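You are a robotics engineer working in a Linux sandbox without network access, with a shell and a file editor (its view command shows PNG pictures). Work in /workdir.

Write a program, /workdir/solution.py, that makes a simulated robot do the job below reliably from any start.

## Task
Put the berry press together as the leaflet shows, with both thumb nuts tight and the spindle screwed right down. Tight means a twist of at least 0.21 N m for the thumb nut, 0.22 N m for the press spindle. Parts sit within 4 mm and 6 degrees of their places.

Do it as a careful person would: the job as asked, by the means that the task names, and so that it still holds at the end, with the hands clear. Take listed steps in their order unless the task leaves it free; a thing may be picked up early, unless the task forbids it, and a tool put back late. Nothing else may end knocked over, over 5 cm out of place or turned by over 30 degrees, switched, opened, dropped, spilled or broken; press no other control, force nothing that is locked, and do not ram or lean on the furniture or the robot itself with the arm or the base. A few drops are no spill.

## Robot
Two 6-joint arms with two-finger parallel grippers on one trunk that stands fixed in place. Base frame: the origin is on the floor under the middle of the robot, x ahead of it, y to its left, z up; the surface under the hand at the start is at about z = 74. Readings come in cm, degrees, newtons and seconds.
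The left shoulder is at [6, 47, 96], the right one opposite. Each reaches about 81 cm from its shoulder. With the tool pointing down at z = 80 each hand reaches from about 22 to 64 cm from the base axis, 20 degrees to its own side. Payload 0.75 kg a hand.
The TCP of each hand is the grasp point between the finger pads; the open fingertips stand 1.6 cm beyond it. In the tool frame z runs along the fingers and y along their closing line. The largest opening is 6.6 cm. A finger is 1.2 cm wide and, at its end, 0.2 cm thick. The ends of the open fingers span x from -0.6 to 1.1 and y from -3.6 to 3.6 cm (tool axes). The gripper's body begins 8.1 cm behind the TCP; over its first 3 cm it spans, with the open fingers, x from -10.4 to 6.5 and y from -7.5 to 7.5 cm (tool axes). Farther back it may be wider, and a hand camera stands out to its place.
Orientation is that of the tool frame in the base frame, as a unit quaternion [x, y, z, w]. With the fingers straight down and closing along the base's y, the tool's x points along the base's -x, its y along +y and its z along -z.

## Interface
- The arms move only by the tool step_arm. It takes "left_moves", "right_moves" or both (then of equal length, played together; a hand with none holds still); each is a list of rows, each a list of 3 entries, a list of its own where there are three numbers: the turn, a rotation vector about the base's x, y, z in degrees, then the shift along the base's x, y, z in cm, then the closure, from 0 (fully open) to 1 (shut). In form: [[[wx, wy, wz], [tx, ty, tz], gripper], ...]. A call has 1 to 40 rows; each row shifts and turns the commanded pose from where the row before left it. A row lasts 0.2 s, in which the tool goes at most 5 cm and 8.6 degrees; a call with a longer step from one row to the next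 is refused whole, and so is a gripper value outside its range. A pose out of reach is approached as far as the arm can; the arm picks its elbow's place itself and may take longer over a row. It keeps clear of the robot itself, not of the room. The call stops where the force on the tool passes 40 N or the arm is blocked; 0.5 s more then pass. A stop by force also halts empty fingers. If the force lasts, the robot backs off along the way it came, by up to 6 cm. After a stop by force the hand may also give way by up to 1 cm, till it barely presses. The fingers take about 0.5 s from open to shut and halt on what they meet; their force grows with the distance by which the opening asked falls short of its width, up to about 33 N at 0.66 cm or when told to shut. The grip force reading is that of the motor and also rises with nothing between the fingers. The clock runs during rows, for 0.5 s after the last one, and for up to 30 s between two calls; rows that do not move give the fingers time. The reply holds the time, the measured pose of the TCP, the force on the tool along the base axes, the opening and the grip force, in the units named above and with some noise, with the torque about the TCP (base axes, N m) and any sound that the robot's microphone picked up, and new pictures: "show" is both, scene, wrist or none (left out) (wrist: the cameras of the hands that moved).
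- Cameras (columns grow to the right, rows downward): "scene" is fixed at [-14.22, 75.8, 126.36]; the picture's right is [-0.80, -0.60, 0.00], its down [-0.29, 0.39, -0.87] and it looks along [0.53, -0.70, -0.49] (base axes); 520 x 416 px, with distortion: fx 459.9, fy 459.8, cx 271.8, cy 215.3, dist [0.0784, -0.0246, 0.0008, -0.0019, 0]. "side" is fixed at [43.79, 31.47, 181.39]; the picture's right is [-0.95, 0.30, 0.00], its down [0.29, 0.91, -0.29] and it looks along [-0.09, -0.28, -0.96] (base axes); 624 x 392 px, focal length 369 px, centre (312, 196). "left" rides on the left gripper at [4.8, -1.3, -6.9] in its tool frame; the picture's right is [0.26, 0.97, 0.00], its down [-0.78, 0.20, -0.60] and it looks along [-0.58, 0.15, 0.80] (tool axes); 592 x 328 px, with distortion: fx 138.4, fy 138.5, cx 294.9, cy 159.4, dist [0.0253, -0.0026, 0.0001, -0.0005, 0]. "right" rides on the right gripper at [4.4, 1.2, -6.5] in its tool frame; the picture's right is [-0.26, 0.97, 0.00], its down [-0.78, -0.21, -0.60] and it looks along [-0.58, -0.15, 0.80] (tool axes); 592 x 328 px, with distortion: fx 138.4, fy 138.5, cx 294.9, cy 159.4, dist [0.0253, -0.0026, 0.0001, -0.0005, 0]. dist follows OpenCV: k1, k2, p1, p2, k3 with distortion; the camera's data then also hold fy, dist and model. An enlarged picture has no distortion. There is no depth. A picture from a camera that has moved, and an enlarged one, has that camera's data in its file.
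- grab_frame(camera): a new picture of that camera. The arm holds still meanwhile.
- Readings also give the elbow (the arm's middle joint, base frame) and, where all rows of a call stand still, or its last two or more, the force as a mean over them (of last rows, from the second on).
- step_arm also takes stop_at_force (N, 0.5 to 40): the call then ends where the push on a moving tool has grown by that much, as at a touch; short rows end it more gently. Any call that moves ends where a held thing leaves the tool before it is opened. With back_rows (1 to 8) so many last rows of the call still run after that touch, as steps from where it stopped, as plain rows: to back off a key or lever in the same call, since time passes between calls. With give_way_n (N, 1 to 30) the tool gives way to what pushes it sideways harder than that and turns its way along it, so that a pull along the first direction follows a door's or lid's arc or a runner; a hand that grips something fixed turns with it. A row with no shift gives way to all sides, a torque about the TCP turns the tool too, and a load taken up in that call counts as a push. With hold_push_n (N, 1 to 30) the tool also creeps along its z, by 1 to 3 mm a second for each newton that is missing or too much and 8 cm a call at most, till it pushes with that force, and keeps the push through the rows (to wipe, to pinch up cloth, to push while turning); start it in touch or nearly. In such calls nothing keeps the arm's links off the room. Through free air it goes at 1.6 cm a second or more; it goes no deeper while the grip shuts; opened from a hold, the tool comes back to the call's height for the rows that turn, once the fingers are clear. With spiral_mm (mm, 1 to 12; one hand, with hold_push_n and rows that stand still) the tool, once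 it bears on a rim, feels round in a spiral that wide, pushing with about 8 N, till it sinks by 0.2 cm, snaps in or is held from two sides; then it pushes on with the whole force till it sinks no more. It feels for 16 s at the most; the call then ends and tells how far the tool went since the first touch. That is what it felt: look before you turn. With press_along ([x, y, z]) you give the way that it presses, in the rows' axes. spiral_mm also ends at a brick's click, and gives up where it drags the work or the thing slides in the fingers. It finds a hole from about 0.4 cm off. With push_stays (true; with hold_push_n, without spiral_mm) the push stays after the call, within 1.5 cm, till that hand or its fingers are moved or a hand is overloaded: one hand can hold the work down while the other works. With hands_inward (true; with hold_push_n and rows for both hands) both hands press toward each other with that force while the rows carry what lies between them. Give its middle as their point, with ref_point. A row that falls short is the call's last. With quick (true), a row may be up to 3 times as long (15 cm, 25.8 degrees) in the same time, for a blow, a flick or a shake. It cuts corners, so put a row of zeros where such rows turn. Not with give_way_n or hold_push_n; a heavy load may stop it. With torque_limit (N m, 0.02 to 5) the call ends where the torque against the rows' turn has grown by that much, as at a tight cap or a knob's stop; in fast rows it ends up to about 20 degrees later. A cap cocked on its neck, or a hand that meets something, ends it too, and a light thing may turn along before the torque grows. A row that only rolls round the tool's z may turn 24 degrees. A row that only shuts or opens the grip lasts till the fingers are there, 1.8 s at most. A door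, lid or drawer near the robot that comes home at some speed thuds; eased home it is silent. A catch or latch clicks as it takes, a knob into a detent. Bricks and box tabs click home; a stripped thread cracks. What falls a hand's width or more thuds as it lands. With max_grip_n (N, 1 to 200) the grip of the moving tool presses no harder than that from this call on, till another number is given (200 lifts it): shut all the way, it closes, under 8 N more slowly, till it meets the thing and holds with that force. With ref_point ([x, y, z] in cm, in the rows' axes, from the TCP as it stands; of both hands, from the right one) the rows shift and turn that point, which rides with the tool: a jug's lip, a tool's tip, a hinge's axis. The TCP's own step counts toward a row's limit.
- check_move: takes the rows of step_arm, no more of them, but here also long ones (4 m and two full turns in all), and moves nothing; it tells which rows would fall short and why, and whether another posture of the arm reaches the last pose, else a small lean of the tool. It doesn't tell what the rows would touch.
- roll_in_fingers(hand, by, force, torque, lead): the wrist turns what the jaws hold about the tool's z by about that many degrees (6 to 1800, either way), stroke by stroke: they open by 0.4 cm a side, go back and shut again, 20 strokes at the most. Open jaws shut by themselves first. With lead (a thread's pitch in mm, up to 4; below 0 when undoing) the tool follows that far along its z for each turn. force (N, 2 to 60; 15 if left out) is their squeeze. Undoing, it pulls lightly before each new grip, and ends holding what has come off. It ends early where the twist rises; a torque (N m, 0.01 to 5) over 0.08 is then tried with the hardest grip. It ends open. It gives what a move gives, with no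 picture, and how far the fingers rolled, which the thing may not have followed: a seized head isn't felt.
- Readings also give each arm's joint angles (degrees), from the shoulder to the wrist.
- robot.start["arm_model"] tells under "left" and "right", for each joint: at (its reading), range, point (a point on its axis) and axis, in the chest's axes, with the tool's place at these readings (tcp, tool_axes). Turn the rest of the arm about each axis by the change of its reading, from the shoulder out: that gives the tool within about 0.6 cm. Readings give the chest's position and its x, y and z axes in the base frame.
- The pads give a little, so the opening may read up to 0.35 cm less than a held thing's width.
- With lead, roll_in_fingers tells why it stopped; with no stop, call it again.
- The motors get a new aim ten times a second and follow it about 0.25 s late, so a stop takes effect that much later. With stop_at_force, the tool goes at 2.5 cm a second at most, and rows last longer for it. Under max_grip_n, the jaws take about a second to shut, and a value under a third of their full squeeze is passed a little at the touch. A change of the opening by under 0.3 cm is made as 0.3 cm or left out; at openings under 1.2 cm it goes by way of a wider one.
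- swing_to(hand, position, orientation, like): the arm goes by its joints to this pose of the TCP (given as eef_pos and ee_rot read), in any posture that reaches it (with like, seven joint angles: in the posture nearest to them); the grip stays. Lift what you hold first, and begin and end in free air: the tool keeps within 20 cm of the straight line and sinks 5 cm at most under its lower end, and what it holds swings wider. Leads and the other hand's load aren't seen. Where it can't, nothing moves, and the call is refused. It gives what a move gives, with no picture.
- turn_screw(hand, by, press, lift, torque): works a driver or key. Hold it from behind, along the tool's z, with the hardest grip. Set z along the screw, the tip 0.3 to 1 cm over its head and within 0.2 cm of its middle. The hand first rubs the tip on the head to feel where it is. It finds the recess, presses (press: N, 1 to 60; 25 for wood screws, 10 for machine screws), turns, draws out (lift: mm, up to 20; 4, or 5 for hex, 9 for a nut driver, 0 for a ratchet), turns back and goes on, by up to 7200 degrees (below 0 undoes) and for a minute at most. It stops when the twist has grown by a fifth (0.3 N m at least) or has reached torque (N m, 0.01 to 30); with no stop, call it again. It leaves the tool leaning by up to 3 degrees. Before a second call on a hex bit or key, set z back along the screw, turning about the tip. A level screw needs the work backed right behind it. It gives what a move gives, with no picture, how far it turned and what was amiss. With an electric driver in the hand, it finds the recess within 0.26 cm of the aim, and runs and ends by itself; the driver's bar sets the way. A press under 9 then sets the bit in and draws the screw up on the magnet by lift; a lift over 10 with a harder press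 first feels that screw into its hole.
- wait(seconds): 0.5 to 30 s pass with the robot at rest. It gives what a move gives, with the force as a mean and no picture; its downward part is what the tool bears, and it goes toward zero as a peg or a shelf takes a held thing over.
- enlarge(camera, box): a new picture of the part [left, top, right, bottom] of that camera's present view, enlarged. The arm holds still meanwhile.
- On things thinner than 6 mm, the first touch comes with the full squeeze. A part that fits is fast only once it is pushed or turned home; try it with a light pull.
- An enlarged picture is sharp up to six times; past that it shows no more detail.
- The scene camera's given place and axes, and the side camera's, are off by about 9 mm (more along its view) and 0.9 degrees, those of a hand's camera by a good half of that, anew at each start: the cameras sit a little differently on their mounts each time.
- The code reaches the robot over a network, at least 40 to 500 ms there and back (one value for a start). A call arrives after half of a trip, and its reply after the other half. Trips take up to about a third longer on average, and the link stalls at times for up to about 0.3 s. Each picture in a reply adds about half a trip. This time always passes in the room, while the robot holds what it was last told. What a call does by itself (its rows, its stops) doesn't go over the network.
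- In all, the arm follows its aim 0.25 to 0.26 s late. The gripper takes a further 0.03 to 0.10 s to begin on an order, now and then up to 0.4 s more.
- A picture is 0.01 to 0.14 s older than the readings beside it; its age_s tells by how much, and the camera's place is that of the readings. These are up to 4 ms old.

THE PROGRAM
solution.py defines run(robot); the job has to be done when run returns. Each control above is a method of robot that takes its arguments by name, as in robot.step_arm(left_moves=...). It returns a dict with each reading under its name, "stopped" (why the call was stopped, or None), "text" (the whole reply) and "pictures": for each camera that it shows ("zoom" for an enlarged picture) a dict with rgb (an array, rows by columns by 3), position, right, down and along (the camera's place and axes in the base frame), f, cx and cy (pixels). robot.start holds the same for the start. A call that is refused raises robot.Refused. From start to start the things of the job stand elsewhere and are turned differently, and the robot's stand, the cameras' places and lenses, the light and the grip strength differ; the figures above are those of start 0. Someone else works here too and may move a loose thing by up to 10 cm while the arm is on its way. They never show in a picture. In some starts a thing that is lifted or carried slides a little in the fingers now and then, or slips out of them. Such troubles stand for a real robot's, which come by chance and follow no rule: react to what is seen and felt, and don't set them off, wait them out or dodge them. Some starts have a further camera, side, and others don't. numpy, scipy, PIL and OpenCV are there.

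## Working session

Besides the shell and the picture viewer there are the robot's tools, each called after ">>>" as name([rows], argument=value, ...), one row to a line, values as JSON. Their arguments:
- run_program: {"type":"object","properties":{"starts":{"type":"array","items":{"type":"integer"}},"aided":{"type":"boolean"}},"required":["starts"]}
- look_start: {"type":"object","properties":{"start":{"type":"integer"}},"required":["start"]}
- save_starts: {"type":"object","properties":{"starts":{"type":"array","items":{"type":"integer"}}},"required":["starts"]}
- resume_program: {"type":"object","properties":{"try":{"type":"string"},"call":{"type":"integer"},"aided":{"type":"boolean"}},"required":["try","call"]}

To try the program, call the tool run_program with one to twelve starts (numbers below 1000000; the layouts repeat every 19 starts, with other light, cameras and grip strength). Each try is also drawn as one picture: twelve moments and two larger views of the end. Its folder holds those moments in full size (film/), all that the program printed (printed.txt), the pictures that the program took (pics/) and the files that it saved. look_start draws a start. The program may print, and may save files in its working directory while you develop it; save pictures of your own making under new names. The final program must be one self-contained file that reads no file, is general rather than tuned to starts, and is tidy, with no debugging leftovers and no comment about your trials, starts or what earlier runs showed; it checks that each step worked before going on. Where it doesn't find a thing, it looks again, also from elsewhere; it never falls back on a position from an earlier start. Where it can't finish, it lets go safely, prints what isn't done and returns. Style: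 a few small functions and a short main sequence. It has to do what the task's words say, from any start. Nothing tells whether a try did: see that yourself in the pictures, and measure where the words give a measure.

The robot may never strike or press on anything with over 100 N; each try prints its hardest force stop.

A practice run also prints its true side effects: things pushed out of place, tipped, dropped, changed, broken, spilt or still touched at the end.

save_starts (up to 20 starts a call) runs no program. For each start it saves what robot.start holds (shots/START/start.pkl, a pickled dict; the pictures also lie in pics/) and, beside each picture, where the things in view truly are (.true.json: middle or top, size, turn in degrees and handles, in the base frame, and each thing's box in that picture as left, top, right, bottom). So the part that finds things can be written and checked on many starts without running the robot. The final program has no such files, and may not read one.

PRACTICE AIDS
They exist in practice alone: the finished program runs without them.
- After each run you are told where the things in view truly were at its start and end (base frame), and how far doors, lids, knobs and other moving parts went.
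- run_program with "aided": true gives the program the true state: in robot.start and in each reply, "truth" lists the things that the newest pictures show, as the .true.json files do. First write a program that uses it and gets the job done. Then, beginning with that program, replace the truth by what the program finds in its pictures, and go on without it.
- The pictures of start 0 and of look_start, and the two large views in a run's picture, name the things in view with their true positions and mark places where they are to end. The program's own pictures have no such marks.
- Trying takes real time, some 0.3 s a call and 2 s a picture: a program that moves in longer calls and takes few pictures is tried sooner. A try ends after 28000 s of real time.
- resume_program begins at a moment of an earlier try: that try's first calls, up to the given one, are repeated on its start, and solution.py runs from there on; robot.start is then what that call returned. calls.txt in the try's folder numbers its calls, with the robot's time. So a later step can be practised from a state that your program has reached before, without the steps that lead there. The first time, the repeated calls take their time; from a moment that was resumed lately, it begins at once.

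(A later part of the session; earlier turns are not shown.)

```bash
cd /workdir; ls runs | tail -12; grep -c DROPPING solution.py; python solution.py && echo ok; cat dev/act.py
```

```text
035_start23
036_start23
036_start28
036_start36
037_start41
037_start46
037_start47
037_start50
037_start52
037_start54
037_start55
037_start56
1
ok
from see import *


# ------------------------------------------------------------------ getting about, and finding things

PARKED = np.array([0, -5, 90, 0, 80, 0.])
LOOKOUTS = [(-12, 18, 0), (-9, -14, 0), (-12, -28, 0), (4, -30, 0), (-14, -5, 0), (-8, -40, 0), (-8, 40, 0), (5, 25, 0), (10, 0, 0)]
FAINT = 0.3  # with less support than this a part isn't where it is believed to be


def park(bench, hand):
    if norm(hand.read - PARKED) > 10:
        hand.follow(route(hand, PARKED, bench.cloud(hand.load)))


def travel(bench, hand, tool):
    """Takes a hand to a pose, or to somewhat above it where it is too narrow to go there without a look. The other hand makes way."""
    park(bench, bench.hands[hand is bench.hands[0]])
    cloud, rises = bench.cloud(hand.load), np.arange(0, 9, 1.)
    tools = nudge(tool, np.outer(rises, [0, 0, 1, 0, 0, 0]))
    worth = np.minimum(clearance(hand, tools, cloud), 2) - rises / 15 - 2 * np.isinf(hand.strain(tools))
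    hand.follow(route(hand, hand.joints_for(tools[worth.argmax()]), cloud))


def get_bearings(bench):
    """Calibrates each hand's camera on its fingers, and finds all cameras' places from the board."""
    for hand in bench.hands:
        views = [hand.picture()]
        bench.calibrate(views)
        for opening in (1.5, 3.5):
            hand.open_to(opening)
            views.append(hand.picture(carry(hand.pose, grid([-1, 1.5], [-2.5, 2.5], [-3, 2]))))
        bench.calibrate(views)
        hand.open_to(WIDEST)
        bench.look(hand)
    for hand in bench.hands:
        park(bench, hand)
    bench.set_eye()
    bench.lookouts = list(LOOKOUTS)


def missing(bench):
    return [kind for kind in (HOOP, BEAM, RAM, POST, STAVE, SPINDLE, NUT) for _ in range(len(bench.seats[kind]) - sum(part.kind is kind for part in bench.parts))]


def view_from_above(bench, target, distance, slant=0):
    """Brings the nearer hand's camera over a place; returns that hand, or None if neither gets there."""
    for hand in sorted(bench.hands, key=lambda hand: norm(carry(hand.stand, hand.shoulder) - target)):
        tool = viewpoint(hand, target, distance, bench.cloud(), slant)
        if tool is not None:
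            travel(bench, hand, tool)
            return hand


def survey(bench):
    """Looks from one lookout after another till all parts are known."""
    while bench.lookouts and missing(bench):
        hand = view_from_above(bench, bench.lookouts.pop(0), 30, RNG.uniform(0, 35) * bool(bench.mishaps))
        if hand:
            bench.search(hand, missing(bench))


def forget(bench, part):
    """Gives a part up as lost, to be sought around where it was last."""
    x, y, _ = part.middle
    bench.parts.remove(part)
    bench.lost.append(part)
    bench.lookouts = [(x + dx, y + dy, 0) for dx, dy in ((0, 0), (-7, 0), (7, 0), (0, -9), (0, 9))] + LOOKOUTS


# ------------------------------------------------------------------ handling

def take_hold(bench, hop):
    """Brings the fingers round the part, as the pictures show it, and shuts them, which centres and squares it."""
    def tool(back=0):
        return backed(part.kind, part.pose @ hop.grasp, back)

    hand, part, pinch = hop.hand, hop.part, shift(PAD_X, 0, 1)
    height = hover_height(part.kind, part.pose, tool())
    if hand.opening > hop.width + PLAY + 0.3:
        hand.open_to(hop.width + PLAY)
    travel(bench, hand, tool(height))
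    if hand.opening < hop.width + PLAY - 0.15:
        hand.open_to(hop.width + PLAY)
    fixed = hop.source.rise or part.seat
    part.loosen(spread(0.05 if fixed else 0.25, 1))
    for _ in range(3):
        if bench.look(hand, part) < (FAINT if fixed else max(FAINT, 0.55 - 0.1 * bench.mishaps)) and part is not bench.base:
            forget(bench, part)
            raise Mishap(f'the {part.kind.name} is not where it was')
        if part.strayed_from(hop.source.pose) > 2:
            raise Mishap(f'the {part.kind.name} lies otherwise than planned')
        off = hand.off(tool(height))
        hand.move(tool(height), 0.25)
        if off < 1.2:
            break
    hand.hop = hop
    hand.move(tool(), 0.2, pace=0.8)
    hand.open_to(0, tool())
    if abs(hand.opening - hop.width + 0.15) > 0.35:
        raise Mishap(f'the fingers missed the {part.kind.name}')
    x, _, z, _, swing, _ = gap(shift(), inv(hand.pose @ pinch) @ tool() @ pinch)
    return pinch @ shift(x, 0, z) @ ry(swing) @ inv(hop.grasp @ pinch)


def pick_up(bench, hop):
    hand, part = hop.hand, hop.part
    hand.hold, hand.load, part.doubt = take_hold(bench, hop), part, 0
    part.loosen(spread((0.15, 0.05, 0.15), (2, 2, 1.5), inv(hand.hold) @ shift(PAD_X, 0, 1)))
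    hand.follow(hand.line(shift(z=hop.source.rise + 2) @ hand.pose, pace=0.8), free=not hop.source.rise)


def let_go(hand):
    """Opens the fingers and takes them clear."""
    hop, hand.hop, hand.load = hand.hop, None, None
    hand.open_to(np.clip(hop.width + PLAY, hand.opening, hand.opening + PLAY + 0.4))
    hand.follow(hand.line(backed(hop.part.kind, hand.pose, hover_height(hop.part.kind, hop.part.pose, hand.pose)), pace=0.8))


def watch_load(bench, hop):
    """Finds how the load lies in the fingers, and where its spot is."""
    hand, part = hop.hand, hop.part
    part.loosen(spread((0.1, 0.02, 0.1), (0.7, 2, 0.5), inv(hand.hold) @ shift(PAD_X, 0, 1)))
    bench.look(hand, part, carry(shift(z=hop.spot.rise) @ hop.spot.pose @ hop.turn, part.kind.model.corners * [1.3, 1.3, 0]))
    slid = gap(hop.grasp, inv(hand.hold))
    if (norm(slid[:3]) > 0.9 or norm(slid[3:]) > 10) and heights(hop)[1] > 0.33:
        hand.hop = hop._replace(grasp=inv(hand.hold))
        raise Mishap(f'the {part.kind.name} has slid in the fingers')


def heights(hop):
    """How far the lowest and the highest edge of the part's foot are over its spot."""
    over = (carry(hop.part.pose, hop.part.kind.foot) - carry(hop.spot.pose @ hop.turn, hop.part.kind.foot))[:, 2]
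    return over.min(), over.max()


def sink(hand, bottom, rise):
    """Goes down onto a pose in steps, so short that it never presses hard, till it is there or the load is held up."""
    while (before := hand.pose[2, 3] - bottom[2, 3]) > -0.1:
        wanted = min(np.clip((rise - before) / 3, 0.8, 2), max(before + 0.3, 0.6))
        hand.follow(hand.line(shift(z=before - wanted) @ bottom, pace=0.5), free=False)
        if before - hand.pose[2, 3] + bottom[2, 3] < 0.35 * wanted or hand.force[2] > 12:
            break


def wiggle_down(hand, bottom):
    """Presses the load lightly on toward a pose, leading it round in small circles, so that it gets past an edge."""
    k, height = np.arange(1, 21)[:, None], hand.pose[2, 3] - bottom[2, 3]
    steps = np.cos(2 * np.pi * (k + [0, 1.25, 0, 0, 0, 0]) / [5, 5, 1, 1, 1, 7]) * [0.35, 0.35, 0, 0, 0, 1.8] * np.minimum(np.minimum(k / 5, 1), (20 - k) / 3)
    steps[:, 2:3] = height - min(1.7, height + 0.5) * np.minimum(k / 12, 1)
    hand.follow(hand.joints_for(nudge(bottom @ hand.hold, steps) @ inv(hand.hold)), free=False)


def lift_off(hop, height):
    """Lifts the load, if it is at its spot, till its foot is this far over that."""
    if norm((hop.part.pose - hop.spot.pose)[:2, 3]) < 3:
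        hop.hand.follow(hop.hand.line(shift(z=max(height - heights(hop)[0], 0)) @ hop.hand.pose, pace=0.6), free=False)


def lower(bench, hop):
    """Lowers the load onto its spot. Where it is held up within, it is wiggled; where on the brim, it is lifted and aimed anew,
    in turn nearer to and farther from the fixed camera, which is the direction that the pictures tell least well."""
    def tool(height, aside=(0, 0)):
        return shift(*aside, height) @ hop.spot.pose @ hop.turn @ inv(hand.hold)

    hand, rise = hop.hand, hop.spot.rise
    travel(bench, hand, tool(rise + 4))
    watch_load(bench, hop)
    for attempt, farther in enumerate((0, 0, 0.12, -0.12, 0.25, -0.25, 0)):
        aside = farther * unit((hop.spot.pose - bench.eye.pose)[:2, 3]) + RNG.standard_normal(2) * 0.025 * min(attempt, 2)
        if heights(hop)[0] > rise:
            hand.move(tool(rise + 1.1), 0.25)
            watch_load(bench, hop)
            hand.move(tool(rise + 0.45, aside), 0.09 if rise else 0.3, pace=0.5)
            hand.follow(hand.line(tool(rise - 0.4, aside), pace=0.4), free=False)
        sink(hand, tool(0, aside), rise)
        if 0.3 < heights(hop)[1] < rise - 0.6:
            wiggle_down(hand, tool(0))
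            sink(hand, tool(0), rise)
        bench.base.loosen(sliding(0.1))
        watch_load(bench, hop)
        low, high = heights(hop)
        if high < 0.33:
            return
        lift_off(hop, rise + 1 if high > rise - 0.6 else low + 0.8 * (attempt % 2))
    raise Mishap(f'the {hop.part.kind.name} does not go down')


def put_down(bench, hop):
    """Lowers the load, lets it go, and looks where it has come to rest."""
    hand, part = hop.hand, hop.part
    hand.hop = hop
    lower(bench, hop)
    let_go(hand)
    part.pose, part.doubt = hop.spot.pose @ hop.turn, 0
    part.loosen(spread((0.1, 0.1, 0.2), 2))
    if bench.look(hand, part) < FAINT:
        forget(bench, part)


def put_away(bench, hop):
    """Puts down a load after a mishap: at first where it was to go, else on a free spot, at the worst just as it hangs."""
    part, cloud = hop.part, bench.cloud(hop.part)
    lift_off(hop, hop.spot.rise + 2)
    hanging = part.kind.grounded(shift(*-part.pose[:3, 3]) @ part.pose)
    onward = bench.mishaps < 3 and plan_onward(bench, hop, [hop.spot])
    onward = onward or plan_onward(bench, hop, parking(bench, part, cloud)) or plan_onward(bench, hop, free_places(bench, part.kind, hanging, cloud))
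    put_down(bench, onward or hop._replace(spot=hop.source, turn=shift()))


def free_hands(bench):
    """After a mishap: gives up what fell, puts down what is still held, and takes the fingers clear."""
    for hand in bench.hands:
        hop = hand.hop
        if hand.load and not hand.holding:
            if norm((hop.part.pose - hop.spot.pose)[:2, 3]) < 1.5:
                hop.part.pose = hop.spot.pose @ hop.turn
            forget(bench, hop.part)
        elif hand.load:
            put_away(bench, hop)
        if hand.hop:
            let_go(hand)


# ------------------------------------------------------------------ the steps of the job; each is repeated till it tells that it is done

def shift_part(bench, parts, goals):
    """Makes the first hop of the way of one of these parts to one of the goals."""
    hop = plan(bench, parts, goals, whim=min(bench.mishaps, 3))
    if not hop:
        forget(bench, parts[0])
        raise Mishap(f'no grasp is found for the {parts[0].kind.name}')
    pick_up(bench, hop)
    put_down(bench, hop)


def set_aside(bench, part, way=np.zeros((0, 2))):
    """Moves a part to a free place. A beam on its side is let go half turned back, so that it comes to lie flat."""
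    rest = BEAM.grounded(ry(45)) if part.kind is BEAM and lean(part.pose) > 60 else part.kind.parks[0][0]
    shift_part(bench, [part], free_places(bench, part.kind, rest, np.vstack([bench.cloud(part), np.c_[way, np.ones(len(way))]])))


def make_room(bench):
    """Clears the base's way."""
    _, blockers, swept = way_in(bench)
    if blockers:
        set_aside(bench, blockers[0], swept)
    return not blockers


def slide_base(bench, place, within):
    """Pulls or pushes the base toward a place."""
    base = bench.base
    if norm(place - base.pose[:2, 3]) < within:
        return True
    hop, way = plan_slide(bench, place, 4 * bench.mishaps)
    if not hop:
        raise Mishap('no grasp is found for the base')
    take_hold(bench, hop)
    start, before = hop.hand.pose, base.pose
    hop.hand.haul(way)
    bench.adjust(base, np.r_[carry(inv(base.pose), hop.hand.pose[:3, 3]) - carry(inv(base.pose), start[:3, 3]), 0, 0, 0] * [1, 1, 0, 0, 0, 0])
    base.stray = np.zeros(6)
    base.loosen(sliding(0.7))
    let_go(hop.hand)
    bench.look(hop.hand, base)
    if base.strayed_from(before) < 0.3:
        raise Mishap('the base does not move')


def fill(bench, kind, seat, deeper=0.55):
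    """Brings a part of this kind into its seat, where it may lie that much deeper."""
    parts = bench.loose(kind)
    for part in parts:
        step = gap(seat.pose, kind.nearest(part.pose, seat.pose) if seat.turns is None else part.pose)
        if norm(step[:2]) < 0.35 and -deeper < step[2] < 0.35 and norm(step[3:5 + (seat.turns is None)]) < 5:
            part.seat = seat
            return True
    if not parts:
        bench.lookouts = list(LOOKOUTS)
        raise Mishap(f'no {kind.name} is to be seen')
    fallen = [part for part in parts if lean(part.pose) > 60]
    if kind is BEAM and fallen:
        set_aside(bench, parts[0])
    else:
        shift_part(bench, fallen[:1] if kind is STAVE and fallen and bench.mishaps < 4 else parts, [seat])


def turn_once(bench, part, most):
    """One clockwise stroke on a nut or the spindle. Tells after how many degrees the twist stopped it, if it did."""
    def screwed(angle):
        return axis @ shift(z=-pitch * angle / 360) @ rz(-angle) @ inv(axis)

    hop, angle = plan_stroke(bench, part)
    if not hop:
        raise Mishap(f'no grasp is found to turn the {part.kind.name}')
    hand, (pitch, end) = hop.hand, THREADS[part.kind]
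    hold, start = take_hold(bench, hop), hand.pose
    axis, pace = shift(*(start @ hold)[:3, 3]), 7.5 if part.pose[2, 3] > end + 0.25 else 5
    tools = [screwed(a) @ start for a in np.r_[2, np.arange(pace, min(angle, most) + 1, pace)]]
    stopped = hand.follow(hand.joints_for(np.array(tools)), free=False, torque_limit=0.29)
    turned, held = (10 - heading(hand.pose @ inv(start))) % 360 - 10, hand.holding
    part.pose = part.pose @ shift(z=-pitch * turned / 360) @ rz(-turned)
    let_go(hand)
    part.loosen(spread(0.1, (1, 1, 6 if held else 30)))
    bench.base.loosen(sliding(0.15 if held else 0.7))
    return turned if stopped and held else None


def tighten(bench, kind, seat, stops):
    """Turns on till the part is right down, and two strokes in a row have ended at the twist's limit, the second at once."""
    part = next((part for part in bench.parts if part.seat is seat), None)
    if not part:
        fill(bench, kind, seat, 1.3)
        return False
    stops.append(turn_once(bench, part, 270 if set(stops[-2:]) <= {None} else 60))
    return len(stops) > 1 and None not in stops[-2:] and stops[-1] < 40 and part.pose[2, 3] < THREADS[kind][1] + 0.3


def persist(bench, step, *args):
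    bench.mishaps = 0
    for _ in range(45):
        try:
            free_hands(bench)
            survey(bench)
            if step(bench, *args):
                return True
        except bench.troubles as mishap:
            bench.mishaps += 1
            print('Trying again:', mishap)
            if bench.mishaps > 7:
                break
    return False
```

>>> run_program(starts=[57,59,61,63,66,67,70,72], aided=true)

```text
start 57: the program ran to its end; ended at 1409 s after 915 calls; force stops 0; side effects: none; picture: runs/038_start57/film.png
truly, at the start (base frame, cm): oak stave middle [37.5, 24.0, 79.3], turned -90.0 degrees; oak stave middle [37.5, 29.5, 79.3], turned -90.0 degrees; oak stave middle [37.5, 35.0, 79.3], turned -90.0 degrees; oak stave middle [37.5, 40.5, 79.3], turned -90.0 degrees; oak stave middle [44.5, 24.0, 79.3], turned -90.0 degrees; oak stave middle [44.5, 29.5, 79.3], turned -90.0 degrees; oak stave middle [44.5, 35.0, 79.3], turned -90.0 degrees; oak stave middle [44.5, 40.5, 79.3], turned -90.0 degrees; basket hoop middle [40.5, -13.5, 76.0], turned -90.0 degrees; press ram middle [40.2, -27.6, 79.9], turned -151.0 degrees; press beam middle [28.0, 40.2, 76.2], turned -112.0 degrees; hollow post middle [52.5, 27.0, 80.7], turned -90.0 degrees; hollow post middle [52.5, 35.0, 80.7], turned -90.0 degrees; thumb nut middle [26.5, -15.8, 76.0], turned -111.0 degrees; thumb nut middle [31.1, -23.9, 76.0], turned 178.0 degrees; press spindle middle [54.0, -20.5, 76.3], turned -4.0 degrees
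truly, at the end (base frame, cm): oak stave middle [33.7, 27.5, 76.5], turned 90.0 degrees; oak stave middle [37.5, 29.5, 79.3], turned -90.0 degrees; oak stave middle [43.0, 9.9, 78.8], turned -96.0 degrees; oak stave middle [42.7, 4.8, 81.3], turned 90.0 degrees; oak stave middle [45.8, 6.1, 81.3], turned -45.0 degrees; oak stave middle [44.5, 29.5, 79.3], turned -90.0 degrees; oak stave middle [37.6, 24.0, 79.3], turned -90.0 degrees; oak stave middle [44.5, 40.5, 79.3], turned -90.0 degrees; basket hoop middle [40.5, -13.5, 76.0], turned -90.0 degrees; press ram middle [31.2, -1.1, 79.9], turned -62.0 degrees; press beam middle [28.0, 40.2, 76.2], turned -112.0 degrees; hollow post middle [51.7, 2.0, 76.3], turned -83.0 degrees; hollow post middle [42.8, 0.7, 82.7], turned -82.0 degrees; thumb nut middle [26.5, -15.8, 76.0], turned -111.0 degrees; thumb nut middle [31.1, -23.9, 76.0], turned 178.0 degrees; press spindle middle [53.9, -20.5, 76.3], turned -4.0 degrees
Trying again: the stave slipped out of the fingers
Trying again: no grasp is found for the stave
Trying again: no grasp is found for the stave
Trying again: no grasp is found for the stave
Trying again: the stave has slid in the fingers
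Trying again: no grasp is found for the stave
Trying again: no grasp is found for the stave
Trying again: no grasp is found for the stave
Trying again: no grasp is found for the stave
Trying again: the stave slipped out of the fingers
Trying again: the post slipped out of the fingers
Trying again: the ram slipped out of the fingers
Trying again: the ram has slid in the fingers
Trying again: the ram has slid in the fingers
Trying again: the ram has slid in the fingers
Trying again: the ram slipped out of the fingers
Trying again: the ram has slid in the fingers
Trying again: the ram has slid in the fingers
Trying again: the ram has slid in the fingers
['stave True m5 missing 0 fallen 1', 'stave True m5 missing 1 fallen 1', 'post True m1 missing 1 fallen 1', 'ram False m8 missing 1 fallen 0']

start 59: the program ran to its end; ended at 572 s after 381 calls; force stops 0; side effects: none; picture: runs/038_start59/film.png
truly, at the start (base frame, cm): oak stave middle [42.5, 9.0, 79.3], turned -90.0 degrees; oak stave middle [42.5, 14.5, 79.3], turned -90.0 degrees; oak stave middle [42.5, 20.0, 79.3], turned -90.0 degrees; oak stave middle [42.5, 25.5, 79.3], turned -90.0 degrees; oak stave middle [49.5, 9.0, 79.3], turned -90.0 degrees; oak stave middle [49.5, 14.5, 79.3], turned -90.0 degrees; oak stave middle [49.5, 20.0, 79.3], turned -90.0 degrees; oak stave middle [49.5, 25.5, 79.3], turned -90.0 degrees; basket hoop middle [45.5, -28.5, 76.0], turned -90.0 degrees; press ram middle [40.8, -49.0, 79.5], turned -100.0 degrees; press beam middle [33.1, 11.7, 76.2], turned -81.0 degrees; hollow post middle [57.5, 12.0, 80.7], turned -90.0 degrees; hollow post middle [57.5, 20.0, 80.7], turned -90.0 degrees; thumb nut middle [29.9, -26.4, 75.1], turned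 -56.0 degrees; thumb nut middle [38.1, -39.9, 76.0], turned 164.0 degrees; press spindle middle [57.2, -38.2, 76.3], turned 89.0 degrees
truly, at the end (base frame, cm): oak stave middle [42.5, 9.0, 79.3], turned -90.0 degrees; oak stave middle [42.5, 14.5, 79.3], turned -90.0 degrees; oak stave middle [45.7, -6.3, 81.3], turned -91.0 degrees; oak stave middle [42.5, 25.5, 79.3], turned -90.0 degrees; oak stave middle [49.5, 9.0, 79.3], turned -93.0 degrees; oak stave middle [54.1, 10.9, 76.4], turned -113.0 degrees; oak stave middle [48.8, -7.7, 81.3], turned -136.0 degrees; oak stave middle [49.5, 25.5, 79.3], turned -90.0 degrees; basket hoop middle [45.5, -28.5, 76.0], turned -90.0 degrees; press ram middle [45.8, -10.8, 81.9], turned 170.0 degrees; press beam middle [33.1, 11.7, 76.2], turned -81.0 degrees; hollow post middle [63.6, 9.7, 75.9], turned -124.0 degrees; hollow post middle [45.7, -2.3, 82.7], turned -160.0 degrees; thumb nut middle [29.9, -26.4, 75.1], turned -57.0 degrees; thumb nut middle [38.1, -39.9, 76.0], turned 164.0 degrees; press spindle middle [57.2, -38.1, 76.3], turned 89.0 degrees
Trying again: the stave slipped out of the fingers
Trying again: no grasp is found for the stave
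Trying again: no grasp is found for the stave
Trying again: no grasp is found for the stave
Trying again: no grasp is found for the stave
Trying again: no grasp is found for the stave
Trying again: no grasp is found for the stave
Trying again: no grasp is found for the stave
Trying again: the stave slipped out of the fingers
Trying again: the post slipped out of the fingers
Trying again: the ram slipped out of the fingers
['stave True m4 missing 0 fallen 1', 'stave True m5 missing 0 fallen 1', 'post True m1 missing 0 fallen 1', 'ram True m1 missing 0 fallen 0']

start 61: the program ran to its end; ended at 514 s after 307 calls; force stops 0; side effects: none; picture: runs/038_start61/film.png
truly, at the start (base frame, cm): oak stave middle [32.5, 19.0, 79.3], turned -90.0 degrees; oak stave middle [32.5, 24.5, 79.3], turned -90.0 degrees; oak stave middle [32.5, 30.0, 79.3], turned -90.0 degrees; oak stave middle [32.5, 35.5, 79.3], turned -90.0 degrees; oak stave middle [39.5, 19.0, 79.3], turned -90.0 degrees; oak stave middle [39.5, 24.5, 79.3], turned -90.0 degrees; oak stave middle [39.5, 30.0, 79.3], turned -90.0 degrees; oak stave middle [39.5, 35.5, 79.3], turned -90.0 degrees; basket hoop middle [35.5, -18.5, 76.0], turned -90.0 degrees; press ram middle [34.0, -32.8, 79.9], turned -143.0 degrees; press beam middle [22.6, 25.9, 76.2], turned 100.0 degrees; hollow post middle [47.5, 22.0, 80.7], turned -90.0 degrees; hollow post middle [47.5, 30.0, 80.7], turned -90.0 degrees; thumb nut middle [19.7, -15.2, 75.3], turned -91.0 degrees; thumb nut middle [21.1, -30.3, 76.0], turned -13.0 degrees; press spindle middle [45.0, -31.0, 78.9], turned -90.0 degrees
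truly, at the end (base frame, cm): oak stave middle [29.8, 22.1, 76.9], turned 180.0 degrees; oak stave middle [32.5, 25.1, 79.3], turned -90.0 degrees; oak stave middle [32.5, 30.0, 79.3], turned -90.0 degrees; oak stave middle [32.5, 35.5, 79.3], turned -90.0 degrees; oak stave middle [39.5, 19.0, 79.3], turned -90.0 degrees; oak stave middle [45.2, 13.1, 75.9], turned 44.0 degrees; oak stave middle [40.4, 7.7, 81.3], turned -135.0 degrees; oak stave middle [37.3, 9.1, 81.3], turned 90.0 degrees; basket hoop middle [35.5, -18.5, 76.0], turned -90.0 degrees; press ram middle [37.4, 4.7, 81.9], turned -34.0 degrees; press beam middle [22.6, 25.9, 76.2], turned 100.0 degrees; hollow post middle [49.0, 8.1, 76.3], turned 139.0 degrees; hollow post middle [37.3, -4.1, 82.7], turned -61.0 degrees; thumb nut middle [19.7, -15.2, 75.3], turned -91.0 degrees; thumb nut middle [21.1, -30.3, 76.0], turned -12.0 degrees; press spindle middle [45.0, -31.0, 78.9], turned -90.0 degrees
Trying again: the stave slipped out of the fingers
Trying again: the stave slipped out of the fingers
Trying again: no grasp is found for the stave
Trying again: no grasp is found for the stave
Trying again: no grasp is found for the stave
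Trying again: the post slipped out of the fingers
Trying again: the ram slipped out of the fingers
['stave True m1 missing 0 fallen 0', 'stave True m4 missing 0 fallen 1', 'post True m1 missing 0 fallen 1', 'ram True m1 missing 0 fallen 0']

start 63: the program ran to its end; ended at 645 s after 454 calls; force stops 0; side effects: none; picture: runs/038_start63/film.png
truly, at the start (base frame, cm): oak stave middle [47.5, 14.0, 79.3], turned -90.0 degrees; oak stave middle [47.5, 19.5, 79.3], turned -90.0 degrees; oak stave middle [47.5, 25.0, 79.3], turned -90.0 degrees; oak stave middle [47.5, 30.5, 79.3], turned -90.0 degrees; oak stave middle [54.5, 14.0, 79.3], turned -90.0 degrees; oak stave middle [54.5, 19.5, 79.3], turned -90.0 degrees; oak stave middle [54.5, 25.0, 79.3], turned -90.0 degrees; oak stave middle [54.5, 30.5, 79.3], turned -90.0 degrees; basket hoop middle [44.6, -44.2, 75.7], turned 82.0 degrees; press ram middle [36.8, -7.1, 79.9], turned 176.0 degrees; press beam middle [37.0, 30.7, 76.2], turned 105.0 degrees; hollow post middle [62.5, 17.0, 80.7], turned -90.0 degrees; hollow post middle [62.5, 25.0, 80.7], turned -90.0 degrees; thumb nut middle [34.9, -20.5, 75.0], turned 155.0 degrees; thumb nut middle [45.6, -31.9, 76.0], turned -95.0 degrees; press spindle middle [60.0, -36.0, 78.9], turned -90.0 degrees
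truly, at the end (base frame, cm): oak stave middle [45.9, -7.4, 81.3], turned -89.0 degrees; oak stave middle [49.0, -8.7, 81.3], turned -134.0 degrees; oak stave middle [47.5, 25.0, 79.3], turned -90.0 degrees; oak stave middle [47.5, 30.5, 79.3], turned -90.0 degrees; oak stave middle [54.5, 14.0, 79.3], turned -90.0 degrees; oak stave middle [54.5, 19.5, 79.3], turned -90.0 degrees; oak stave middle [54.0, 22.2, 79.3], turned -90.0 degrees; oak stave middle [54.5, 30.5, 79.3], turned -90.0 degrees; basket hoop middle [44.6, -44.2, 75.7], turned 82.0 degrees; press ram middle [46.0, -11.8, 81.9], turned 87.0 degrees; press beam middle [37.0, 30.7, 76.2], turned 105.0 degrees; hollow post middle [45.9, -3.4, 82.7], turned -82.0 degrees; hollow post middle [69.5, 29.6, 75.8], turned 100.0 degrees; thumb nut middle [34.9, -20.5, 75.0], turned 155.0 degrees; thumb nut middle [45.6, -31.9, 76.0], turned -95.0 degrees; press spindle middle [60.0, -36.0, 78.9], turned -90.0 degrees
Trying again: the stave slipped out of the fingers
Trying again: the stave slipped out of the fingers
Trying again: the post slipped out of the fingers
Trying again: the ram slipped out of the fingers
['stave True m1 missing 0 fallen 0', 'stave True m1 missing 0 fallen 0', 'post True m1 missing 1 fallen 0', 'ram True m1 missing 0 fallen 0']

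start 66: the program ran to its end; ended at 911 s after 453 calls; force stops 0; side effects: none; picture: runs/038_start66/film.png
truly, at the start (base frame, cm): oak stave middle [37.5, 4.0, 79.3], turned -90.0 degrees; oak stave middle [37.5, 9.5, 79.3], turned -90.0 degrees; oak stave middle [37.5, 15.0, 79.3], turned -90.0 degrees; oak stave middle [37.5, 20.5, 79.3], turned -90.0 degrees; oak stave middle [44.5, 4.0, 79.3], turned -90.0 degrees; oak stave middle [44.5, 9.5, 79.3], turned -90.0 degrees; oak stave middle [44.5, 15.0, 79.3], turned -90.0 degrees; oak stave middle [44.5, 20.5, 79.3], turned -90.0 degrees; basket hoop middle [40.5, -33.5, 76.0], turned -90.0 degrees; press ram middle [53.4, -50.8, 79.9], turned 125.0 degrees; press beam middle [38.5, 28.3, 75.0], turned 4.0 degrees; hollow post middle [52.5, 7.0, 80.7], turned -90.0 degrees; hollow post middle [52.5, 15.0, 80.7], turned -90.0 degrees; thumb nut middle [25.0, -29.1, 75.3], turned 92.0 degrees; thumb nut middle [29.5, -43.0, 76.0], turned -90.0 degrees; press spindle middle [47.7, -43.7, 76.3], turned 150.0 degrees
truly, at the end (base frame, cm): oak stave middle [48.2, -16.2, 81.3], turned 135.0 degrees; oak stave middle [37.5, 9.5, 79.3], turned -90.0 degrees; oak stave middle [37.5, 15.0, 79.3], turned -90.0 degrees; oak stave middle [37.5, 20.5, 79.3], turned -90.0 degrees; oak stave middle [45.1, -17.5, 81.3], turned -90.0 degrees; oak stave middle [44.5, 9.5, 79.3], turned -90.0 degrees; oak stave middle [44.5, 15.0, 79.3], turned -90.0 degrees; oak stave middle [44.5, 20.5, 79.3], turned -90.0 degrees; basket hoop middle [40.5, -33.5, 76.0], turned -90.0 degrees; press ram middle [91.3, -37.3, 76.3], turned 61.0 degrees; press beam middle [38.5, 28.3, 75.0], turned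 4.0 degrees; hollow post middle [45.1, -4.5, 82.7], turned 174.0 degrees; hollow post middle [52.5, 15.0, 80.7], turned -90.0 degrees; thumb nut middle [25.0, -29.1, 75.3], turned 93.0 degrees; thumb nut middle [29.5, -43.0, 76.0], turned -90.0 degrees; press spindle middle [47.6, -43.7, 76.3], turned 150.0 degrees
Trying again: the stave slipped out of the fingers
Trying again: the stave slipped out of the fingers
Trying again: the post slipped out of the fingers
Trying again: the ram slipped out of the fingers
Trying again: no ram is to be seen
Trying again: no ram is to be seen
Trying again: no ram is to be seen
Trying again: no ram is to be seen
Trying again: no ram is to be seen
Trying again: no ram is to be seen
Trying again: no ram is to be seen
['stave True m1 missing 0 fallen 0', 'stave True m1 missing 0 fallen 0', 'post True m1 missing 0 fallen 0', 'ram False m8 missing 1 fallen 0']

start 67: the program ran to its end; ended at 700 s after 398 calls; force stops 0; side effects: none; picture: runs/038_start67/film.png
truly, at the start (base frame, cm): oak stave middle [37.5, 24.0, 79.3], turned -90.0 degrees; oak stave middle [37.5, 29.5, 79.3], turned -90.0 degrees; oak stave middle [37.5, 35.0, 79.3], turned -90.0 degrees; oak stave middle [37.5, 40.5, 79.3], turned -90.0 degrees; oak stave middle [44.5, 24.0, 79.3], turned -90.0 degrees; oak stave middle [44.5, 29.5, 79.3], turned -90.0 degrees; oak stave middle [44.5, 35.0, 79.3], turned -90.0 degrees; oak stave middle [44.5, 40.5, 79.3], turned -90.0 degrees; basket hoop middle [41.1, -11.0, 76.0], turned 92.0 degrees; press ram middle [39.8, -35.2, 79.3], turned -94.0 degrees; press beam middle [29.6, 43.1, 76.2], turned 104.0 degrees; hollow post middle [52.5, 27.0, 80.7], turned -90.0 degrees; hollow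 post middle [52.5, 35.0, 80.7], turned -90.0 degrees; thumb nut middle [28.3, -4.9, 76.0], turned 99.0 degrees; thumb nut middle [26.6, -21.6, 76.0], turned -54.0 degrees; press spindle middle [47.5, -24.3, 76.3], turned 153.0 degrees
truly, at the end (base frame, cm): oak stave middle [33.0, 27.8, 76.4], turned 153.0 degrees; oak stave middle [37.5, 29.5, 79.3], turned -90.0 degrees; oak stave middle [42.8, 4.7, 81.3], turned -90.0 degrees; oak stave middle [37.5, 40.5, 79.3], turned -90.0 degrees; oak stave middle [44.5, 24.1, 79.3], turned -90.0 degrees; oak stave middle [39.7, 20.9, 75.9], turned -3.0 degrees; oak stave middle [45.9, 6.1, 81.3], turned -45.0 degrees; oak stave middle [44.5, 40.5, 79.3], turned -90.0 degrees; basket hoop middle [41.1, -11.0, 76.0], turned 92.0 degrees; press ram middle [42.8, 9.4, 81.9], turned 174.0 degrees; press beam middle [29.6, 43.1, 76.2], turned 105.0 degrees; hollow post middle [42.8, 0.6, 82.7], turned -75.0 degrees; hollow post middle [43.2, 26.9, 76.3], turned -87.0 degrees; thumb nut middle [28.3, -4.9, 76.0], turned 99.0 degrees; thumb nut middle [26.6, -21.6, 76.0], turned -54.0 degrees; press spindle middle [47.4, -24.3, 76.3], turned 154.0 degrees
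Trying again: the stave slipped out of the fingers
Trying again: the stave is not where it was
Trying again: the stave slipped out of the fingers
Trying again: no grasp is found for the stave
Trying again: no grasp is found for the stave
Trying again: no grasp is found for the stave
Trying again: the post slipped out of the fingers
Trying again: the ram slipped out of the fingers
['stave True m2 missing 1 fallen 0', 'stave True m4 missing 0 fallen 1', 'post True m1 missing 0 fallen 1', 'ram True m1 missing 0 fallen 0']

start 70: the program ran to its end; ended at 585 s after 339 calls; force stops 0; side effects: none; picture: runs/038_start70/film.png
truly, at the start (base frame, cm): oak stave middle [37.5, 14.0, 79.3], turned -90.0 degrees; oak stave middle [37.5, 19.5, 79.3], turned -90.0 degrees; oak stave middle [37.5, 25.0, 79.3], turned -90.0 degrees; oak stave middle [37.5, 30.5, 79.3], turned -90.0 degrees; oak stave middle [44.5, 14.0, 79.3], turned -90.0 degrees; oak stave middle [44.5, 19.5, 79.3], turned -90.0 degrees; oak stave middle [44.5, 25.0, 79.3], turned -90.0 degrees; oak stave middle [44.5, 30.5, 79.3], turned -90.0 degrees; basket hoop middle [40.5, -23.5, 76.0], turned -90.0 degrees; press ram middle [41.8, -38.1, 79.9], turned 83.0 degrees; press beam middle [28.4, 13.6, 76.2], turned -74.0 degrees; hollow post middle [52.5, 17.0, 80.7], turned -90.0 degrees; hollow post middle [52.5, 25.0, 80.7], turned -90.0 degrees; thumb nut middle [26.8, -33.3, 76.0], turned 119.0 degrees; thumb nut middle [32.1, -36.7, 76.0], turned 31.0 degrees; press spindle middle [55.4, -34.1, 76.3], turned -46.0 degrees
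truly, at the end (base frame, cm): oak stave middle [37.5, 14.0, 79.3], turned -90.0 degrees; oak stave middle [37.5, 19.5, 79.3], turned -90.0 degrees; oak stave middle [37.5, 25.0, 79.3], turned -90.0 degrees; oak stave middle [38.8, -1.0, 81.3], turned 89.0 degrees; oak stave middle [42.6, 17.3, 77.3], turned -153.0 degrees; oak stave middle [42.0, -2.4, 81.3], turned -136.0 degrees; oak stave middle [44.5, 25.0, 79.3], turned -90.0 degrees; oak stave middle [44.5, 30.5, 79.3], turned -90.0 degrees; basket hoop middle [40.5, -23.5, 76.0], turned -90.0 degrees; press ram middle [38.9, -5.4, 81.9], turned -128.0 degrees; press beam middle [28.4, 13.6, 76.2], turned -74.0 degrees; hollow post middle [54.7, 9.1, 76.3], turned -156.0 degrees; hollow post middle [38.9, 3.0, 82.7], turned -150.0 degrees; thumb nut middle [26.8, -33.3, 76.0], turned 119.0 degrees; thumb nut middle [32.1, -36.7, 76.0], turned 31.0 degrees; press spindle middle [55.3, -34.1, 76.3], turned -46.0 degrees
Trying again: the stave slipped out of the fingers
Trying again: no grasp is found for the stave
Trying again: no grasp is found for the stave
Trying again: no grasp is found for the stave
Trying again: no grasp is found for the stave
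Trying again: no grasp is found for the stave
Trying again: no grasp is found for the stave
Trying again: no grasp is found for the stave
Trying again: the stave slipped out of the fingers
Trying again: the post slipped out of the fingers
Trying again: the ram slipped out of the fingers
['stave True m4 missing 0 fallen 1', 'stave True m5 missing 0 fallen 1', 'post True m1 missing 0 fallen 1', 'ram True m1 missing 0 fallen 0']

start 72: the program ran to its end; ended at 723 s after 379 calls; force stops 0; side effects: none; picture: runs/038_start72/film.png
truly, at the start (base frame, cm): oak stave middle [32.5, 9.0, 79.3], turned -90.0 degrees; oak stave middle [32.5, 14.5, 79.3], turned -90.0 degrees; oak stave middle [32.5, 20.0, 79.3], turned -90.0 degrees; oak stave middle [32.5, 25.5, 79.3], turned -90.0 degrees; oak stave middle [39.5, 9.0, 79.3], turned -90.0 degrees; oak stave middle [39.5, 14.5, 79.3], turned -90.0 degrees; oak stave middle [39.5, 20.0, 79.3], turned -90.0 degrees; oak stave middle [39.5, 25.5, 79.3], turned -90.0 degrees; basket hoop middle [35.5, -28.5, 76.0], turned -90.0 degrees; press ram middle [36.1, -45.2, 79.9], turned -173.0 degrees; press beam middle [23.9, 22.3, 76.2], turned 113.0 degrees; hollow post middle [47.5, 12.0, 80.7], turned -90.0 degrees; hollow post middle [47.5, 20.0, 80.7], turned -90.0 degrees; thumb nut middle [21.7, -28.6, 76.0], turned -172.0 degrees; thumb nut middle [23.3, -42.5, 76.0], turned -112.0 degrees; press spindle middle [51.5, -41.6, 76.3], turned -145.0 degrees
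truly, at the end (base frame, cm): oak stave middle [43.2, -11.2, 81.3], turned 135.0 degrees; oak stave middle [32.5, 14.5, 79.3], turned -90.0 degrees; oak stave middle [32.5, 20.0, 79.3], turned -90.0 degrees; oak stave middle [32.5, 25.5, 79.3], turned -90.0 degrees; oak stave middle [39.5, 9.0, 79.3], turned -90.0 degrees; oak stave middle [34.7, 4.6, 79.3], turned -134.0 degrees; oak stave middle [40.1, -12.5, 81.3], turned 89.0 degrees; oak stave middle [39.5, 25.5, 79.3], turned -90.0 degrees; basket hoop middle [35.5, -28.5, 76.0], turned -90.0 degrees; press ram middle [40.1, -7.9, 81.9], turned -127.0 degrees; press beam middle [23.9, 22.3, 76.2], turned 113.0 degrees; hollow post middle [53.9, 11.1, 75.9], turned 124.0 degrees; hollow post middle [40.1, 0.5, 82.7], turned -135.0 degrees; thumb nut middle [21.7, -28.6, 76.0], turned -172.0 degrees; thumb nut middle [23.3, -42.5, 76.0], turned -112.0 degrees; press spindle middle [51.4, -41.7, 76.3], turned -145.0 degrees
Trying again: the stave slipped out of the fingers
Trying again: the stave slipped out of the fingers
Trying again: the post slipped out of the fingers
Trying again: the ram slipped out of the fingers
['stave True m1 missing 0 fallen 0', 'stave True m1 missing 0 fallen 0', 'post True m1 missing 0 fallen 1', 'ram True m1 missing 0 fallen 0']
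```

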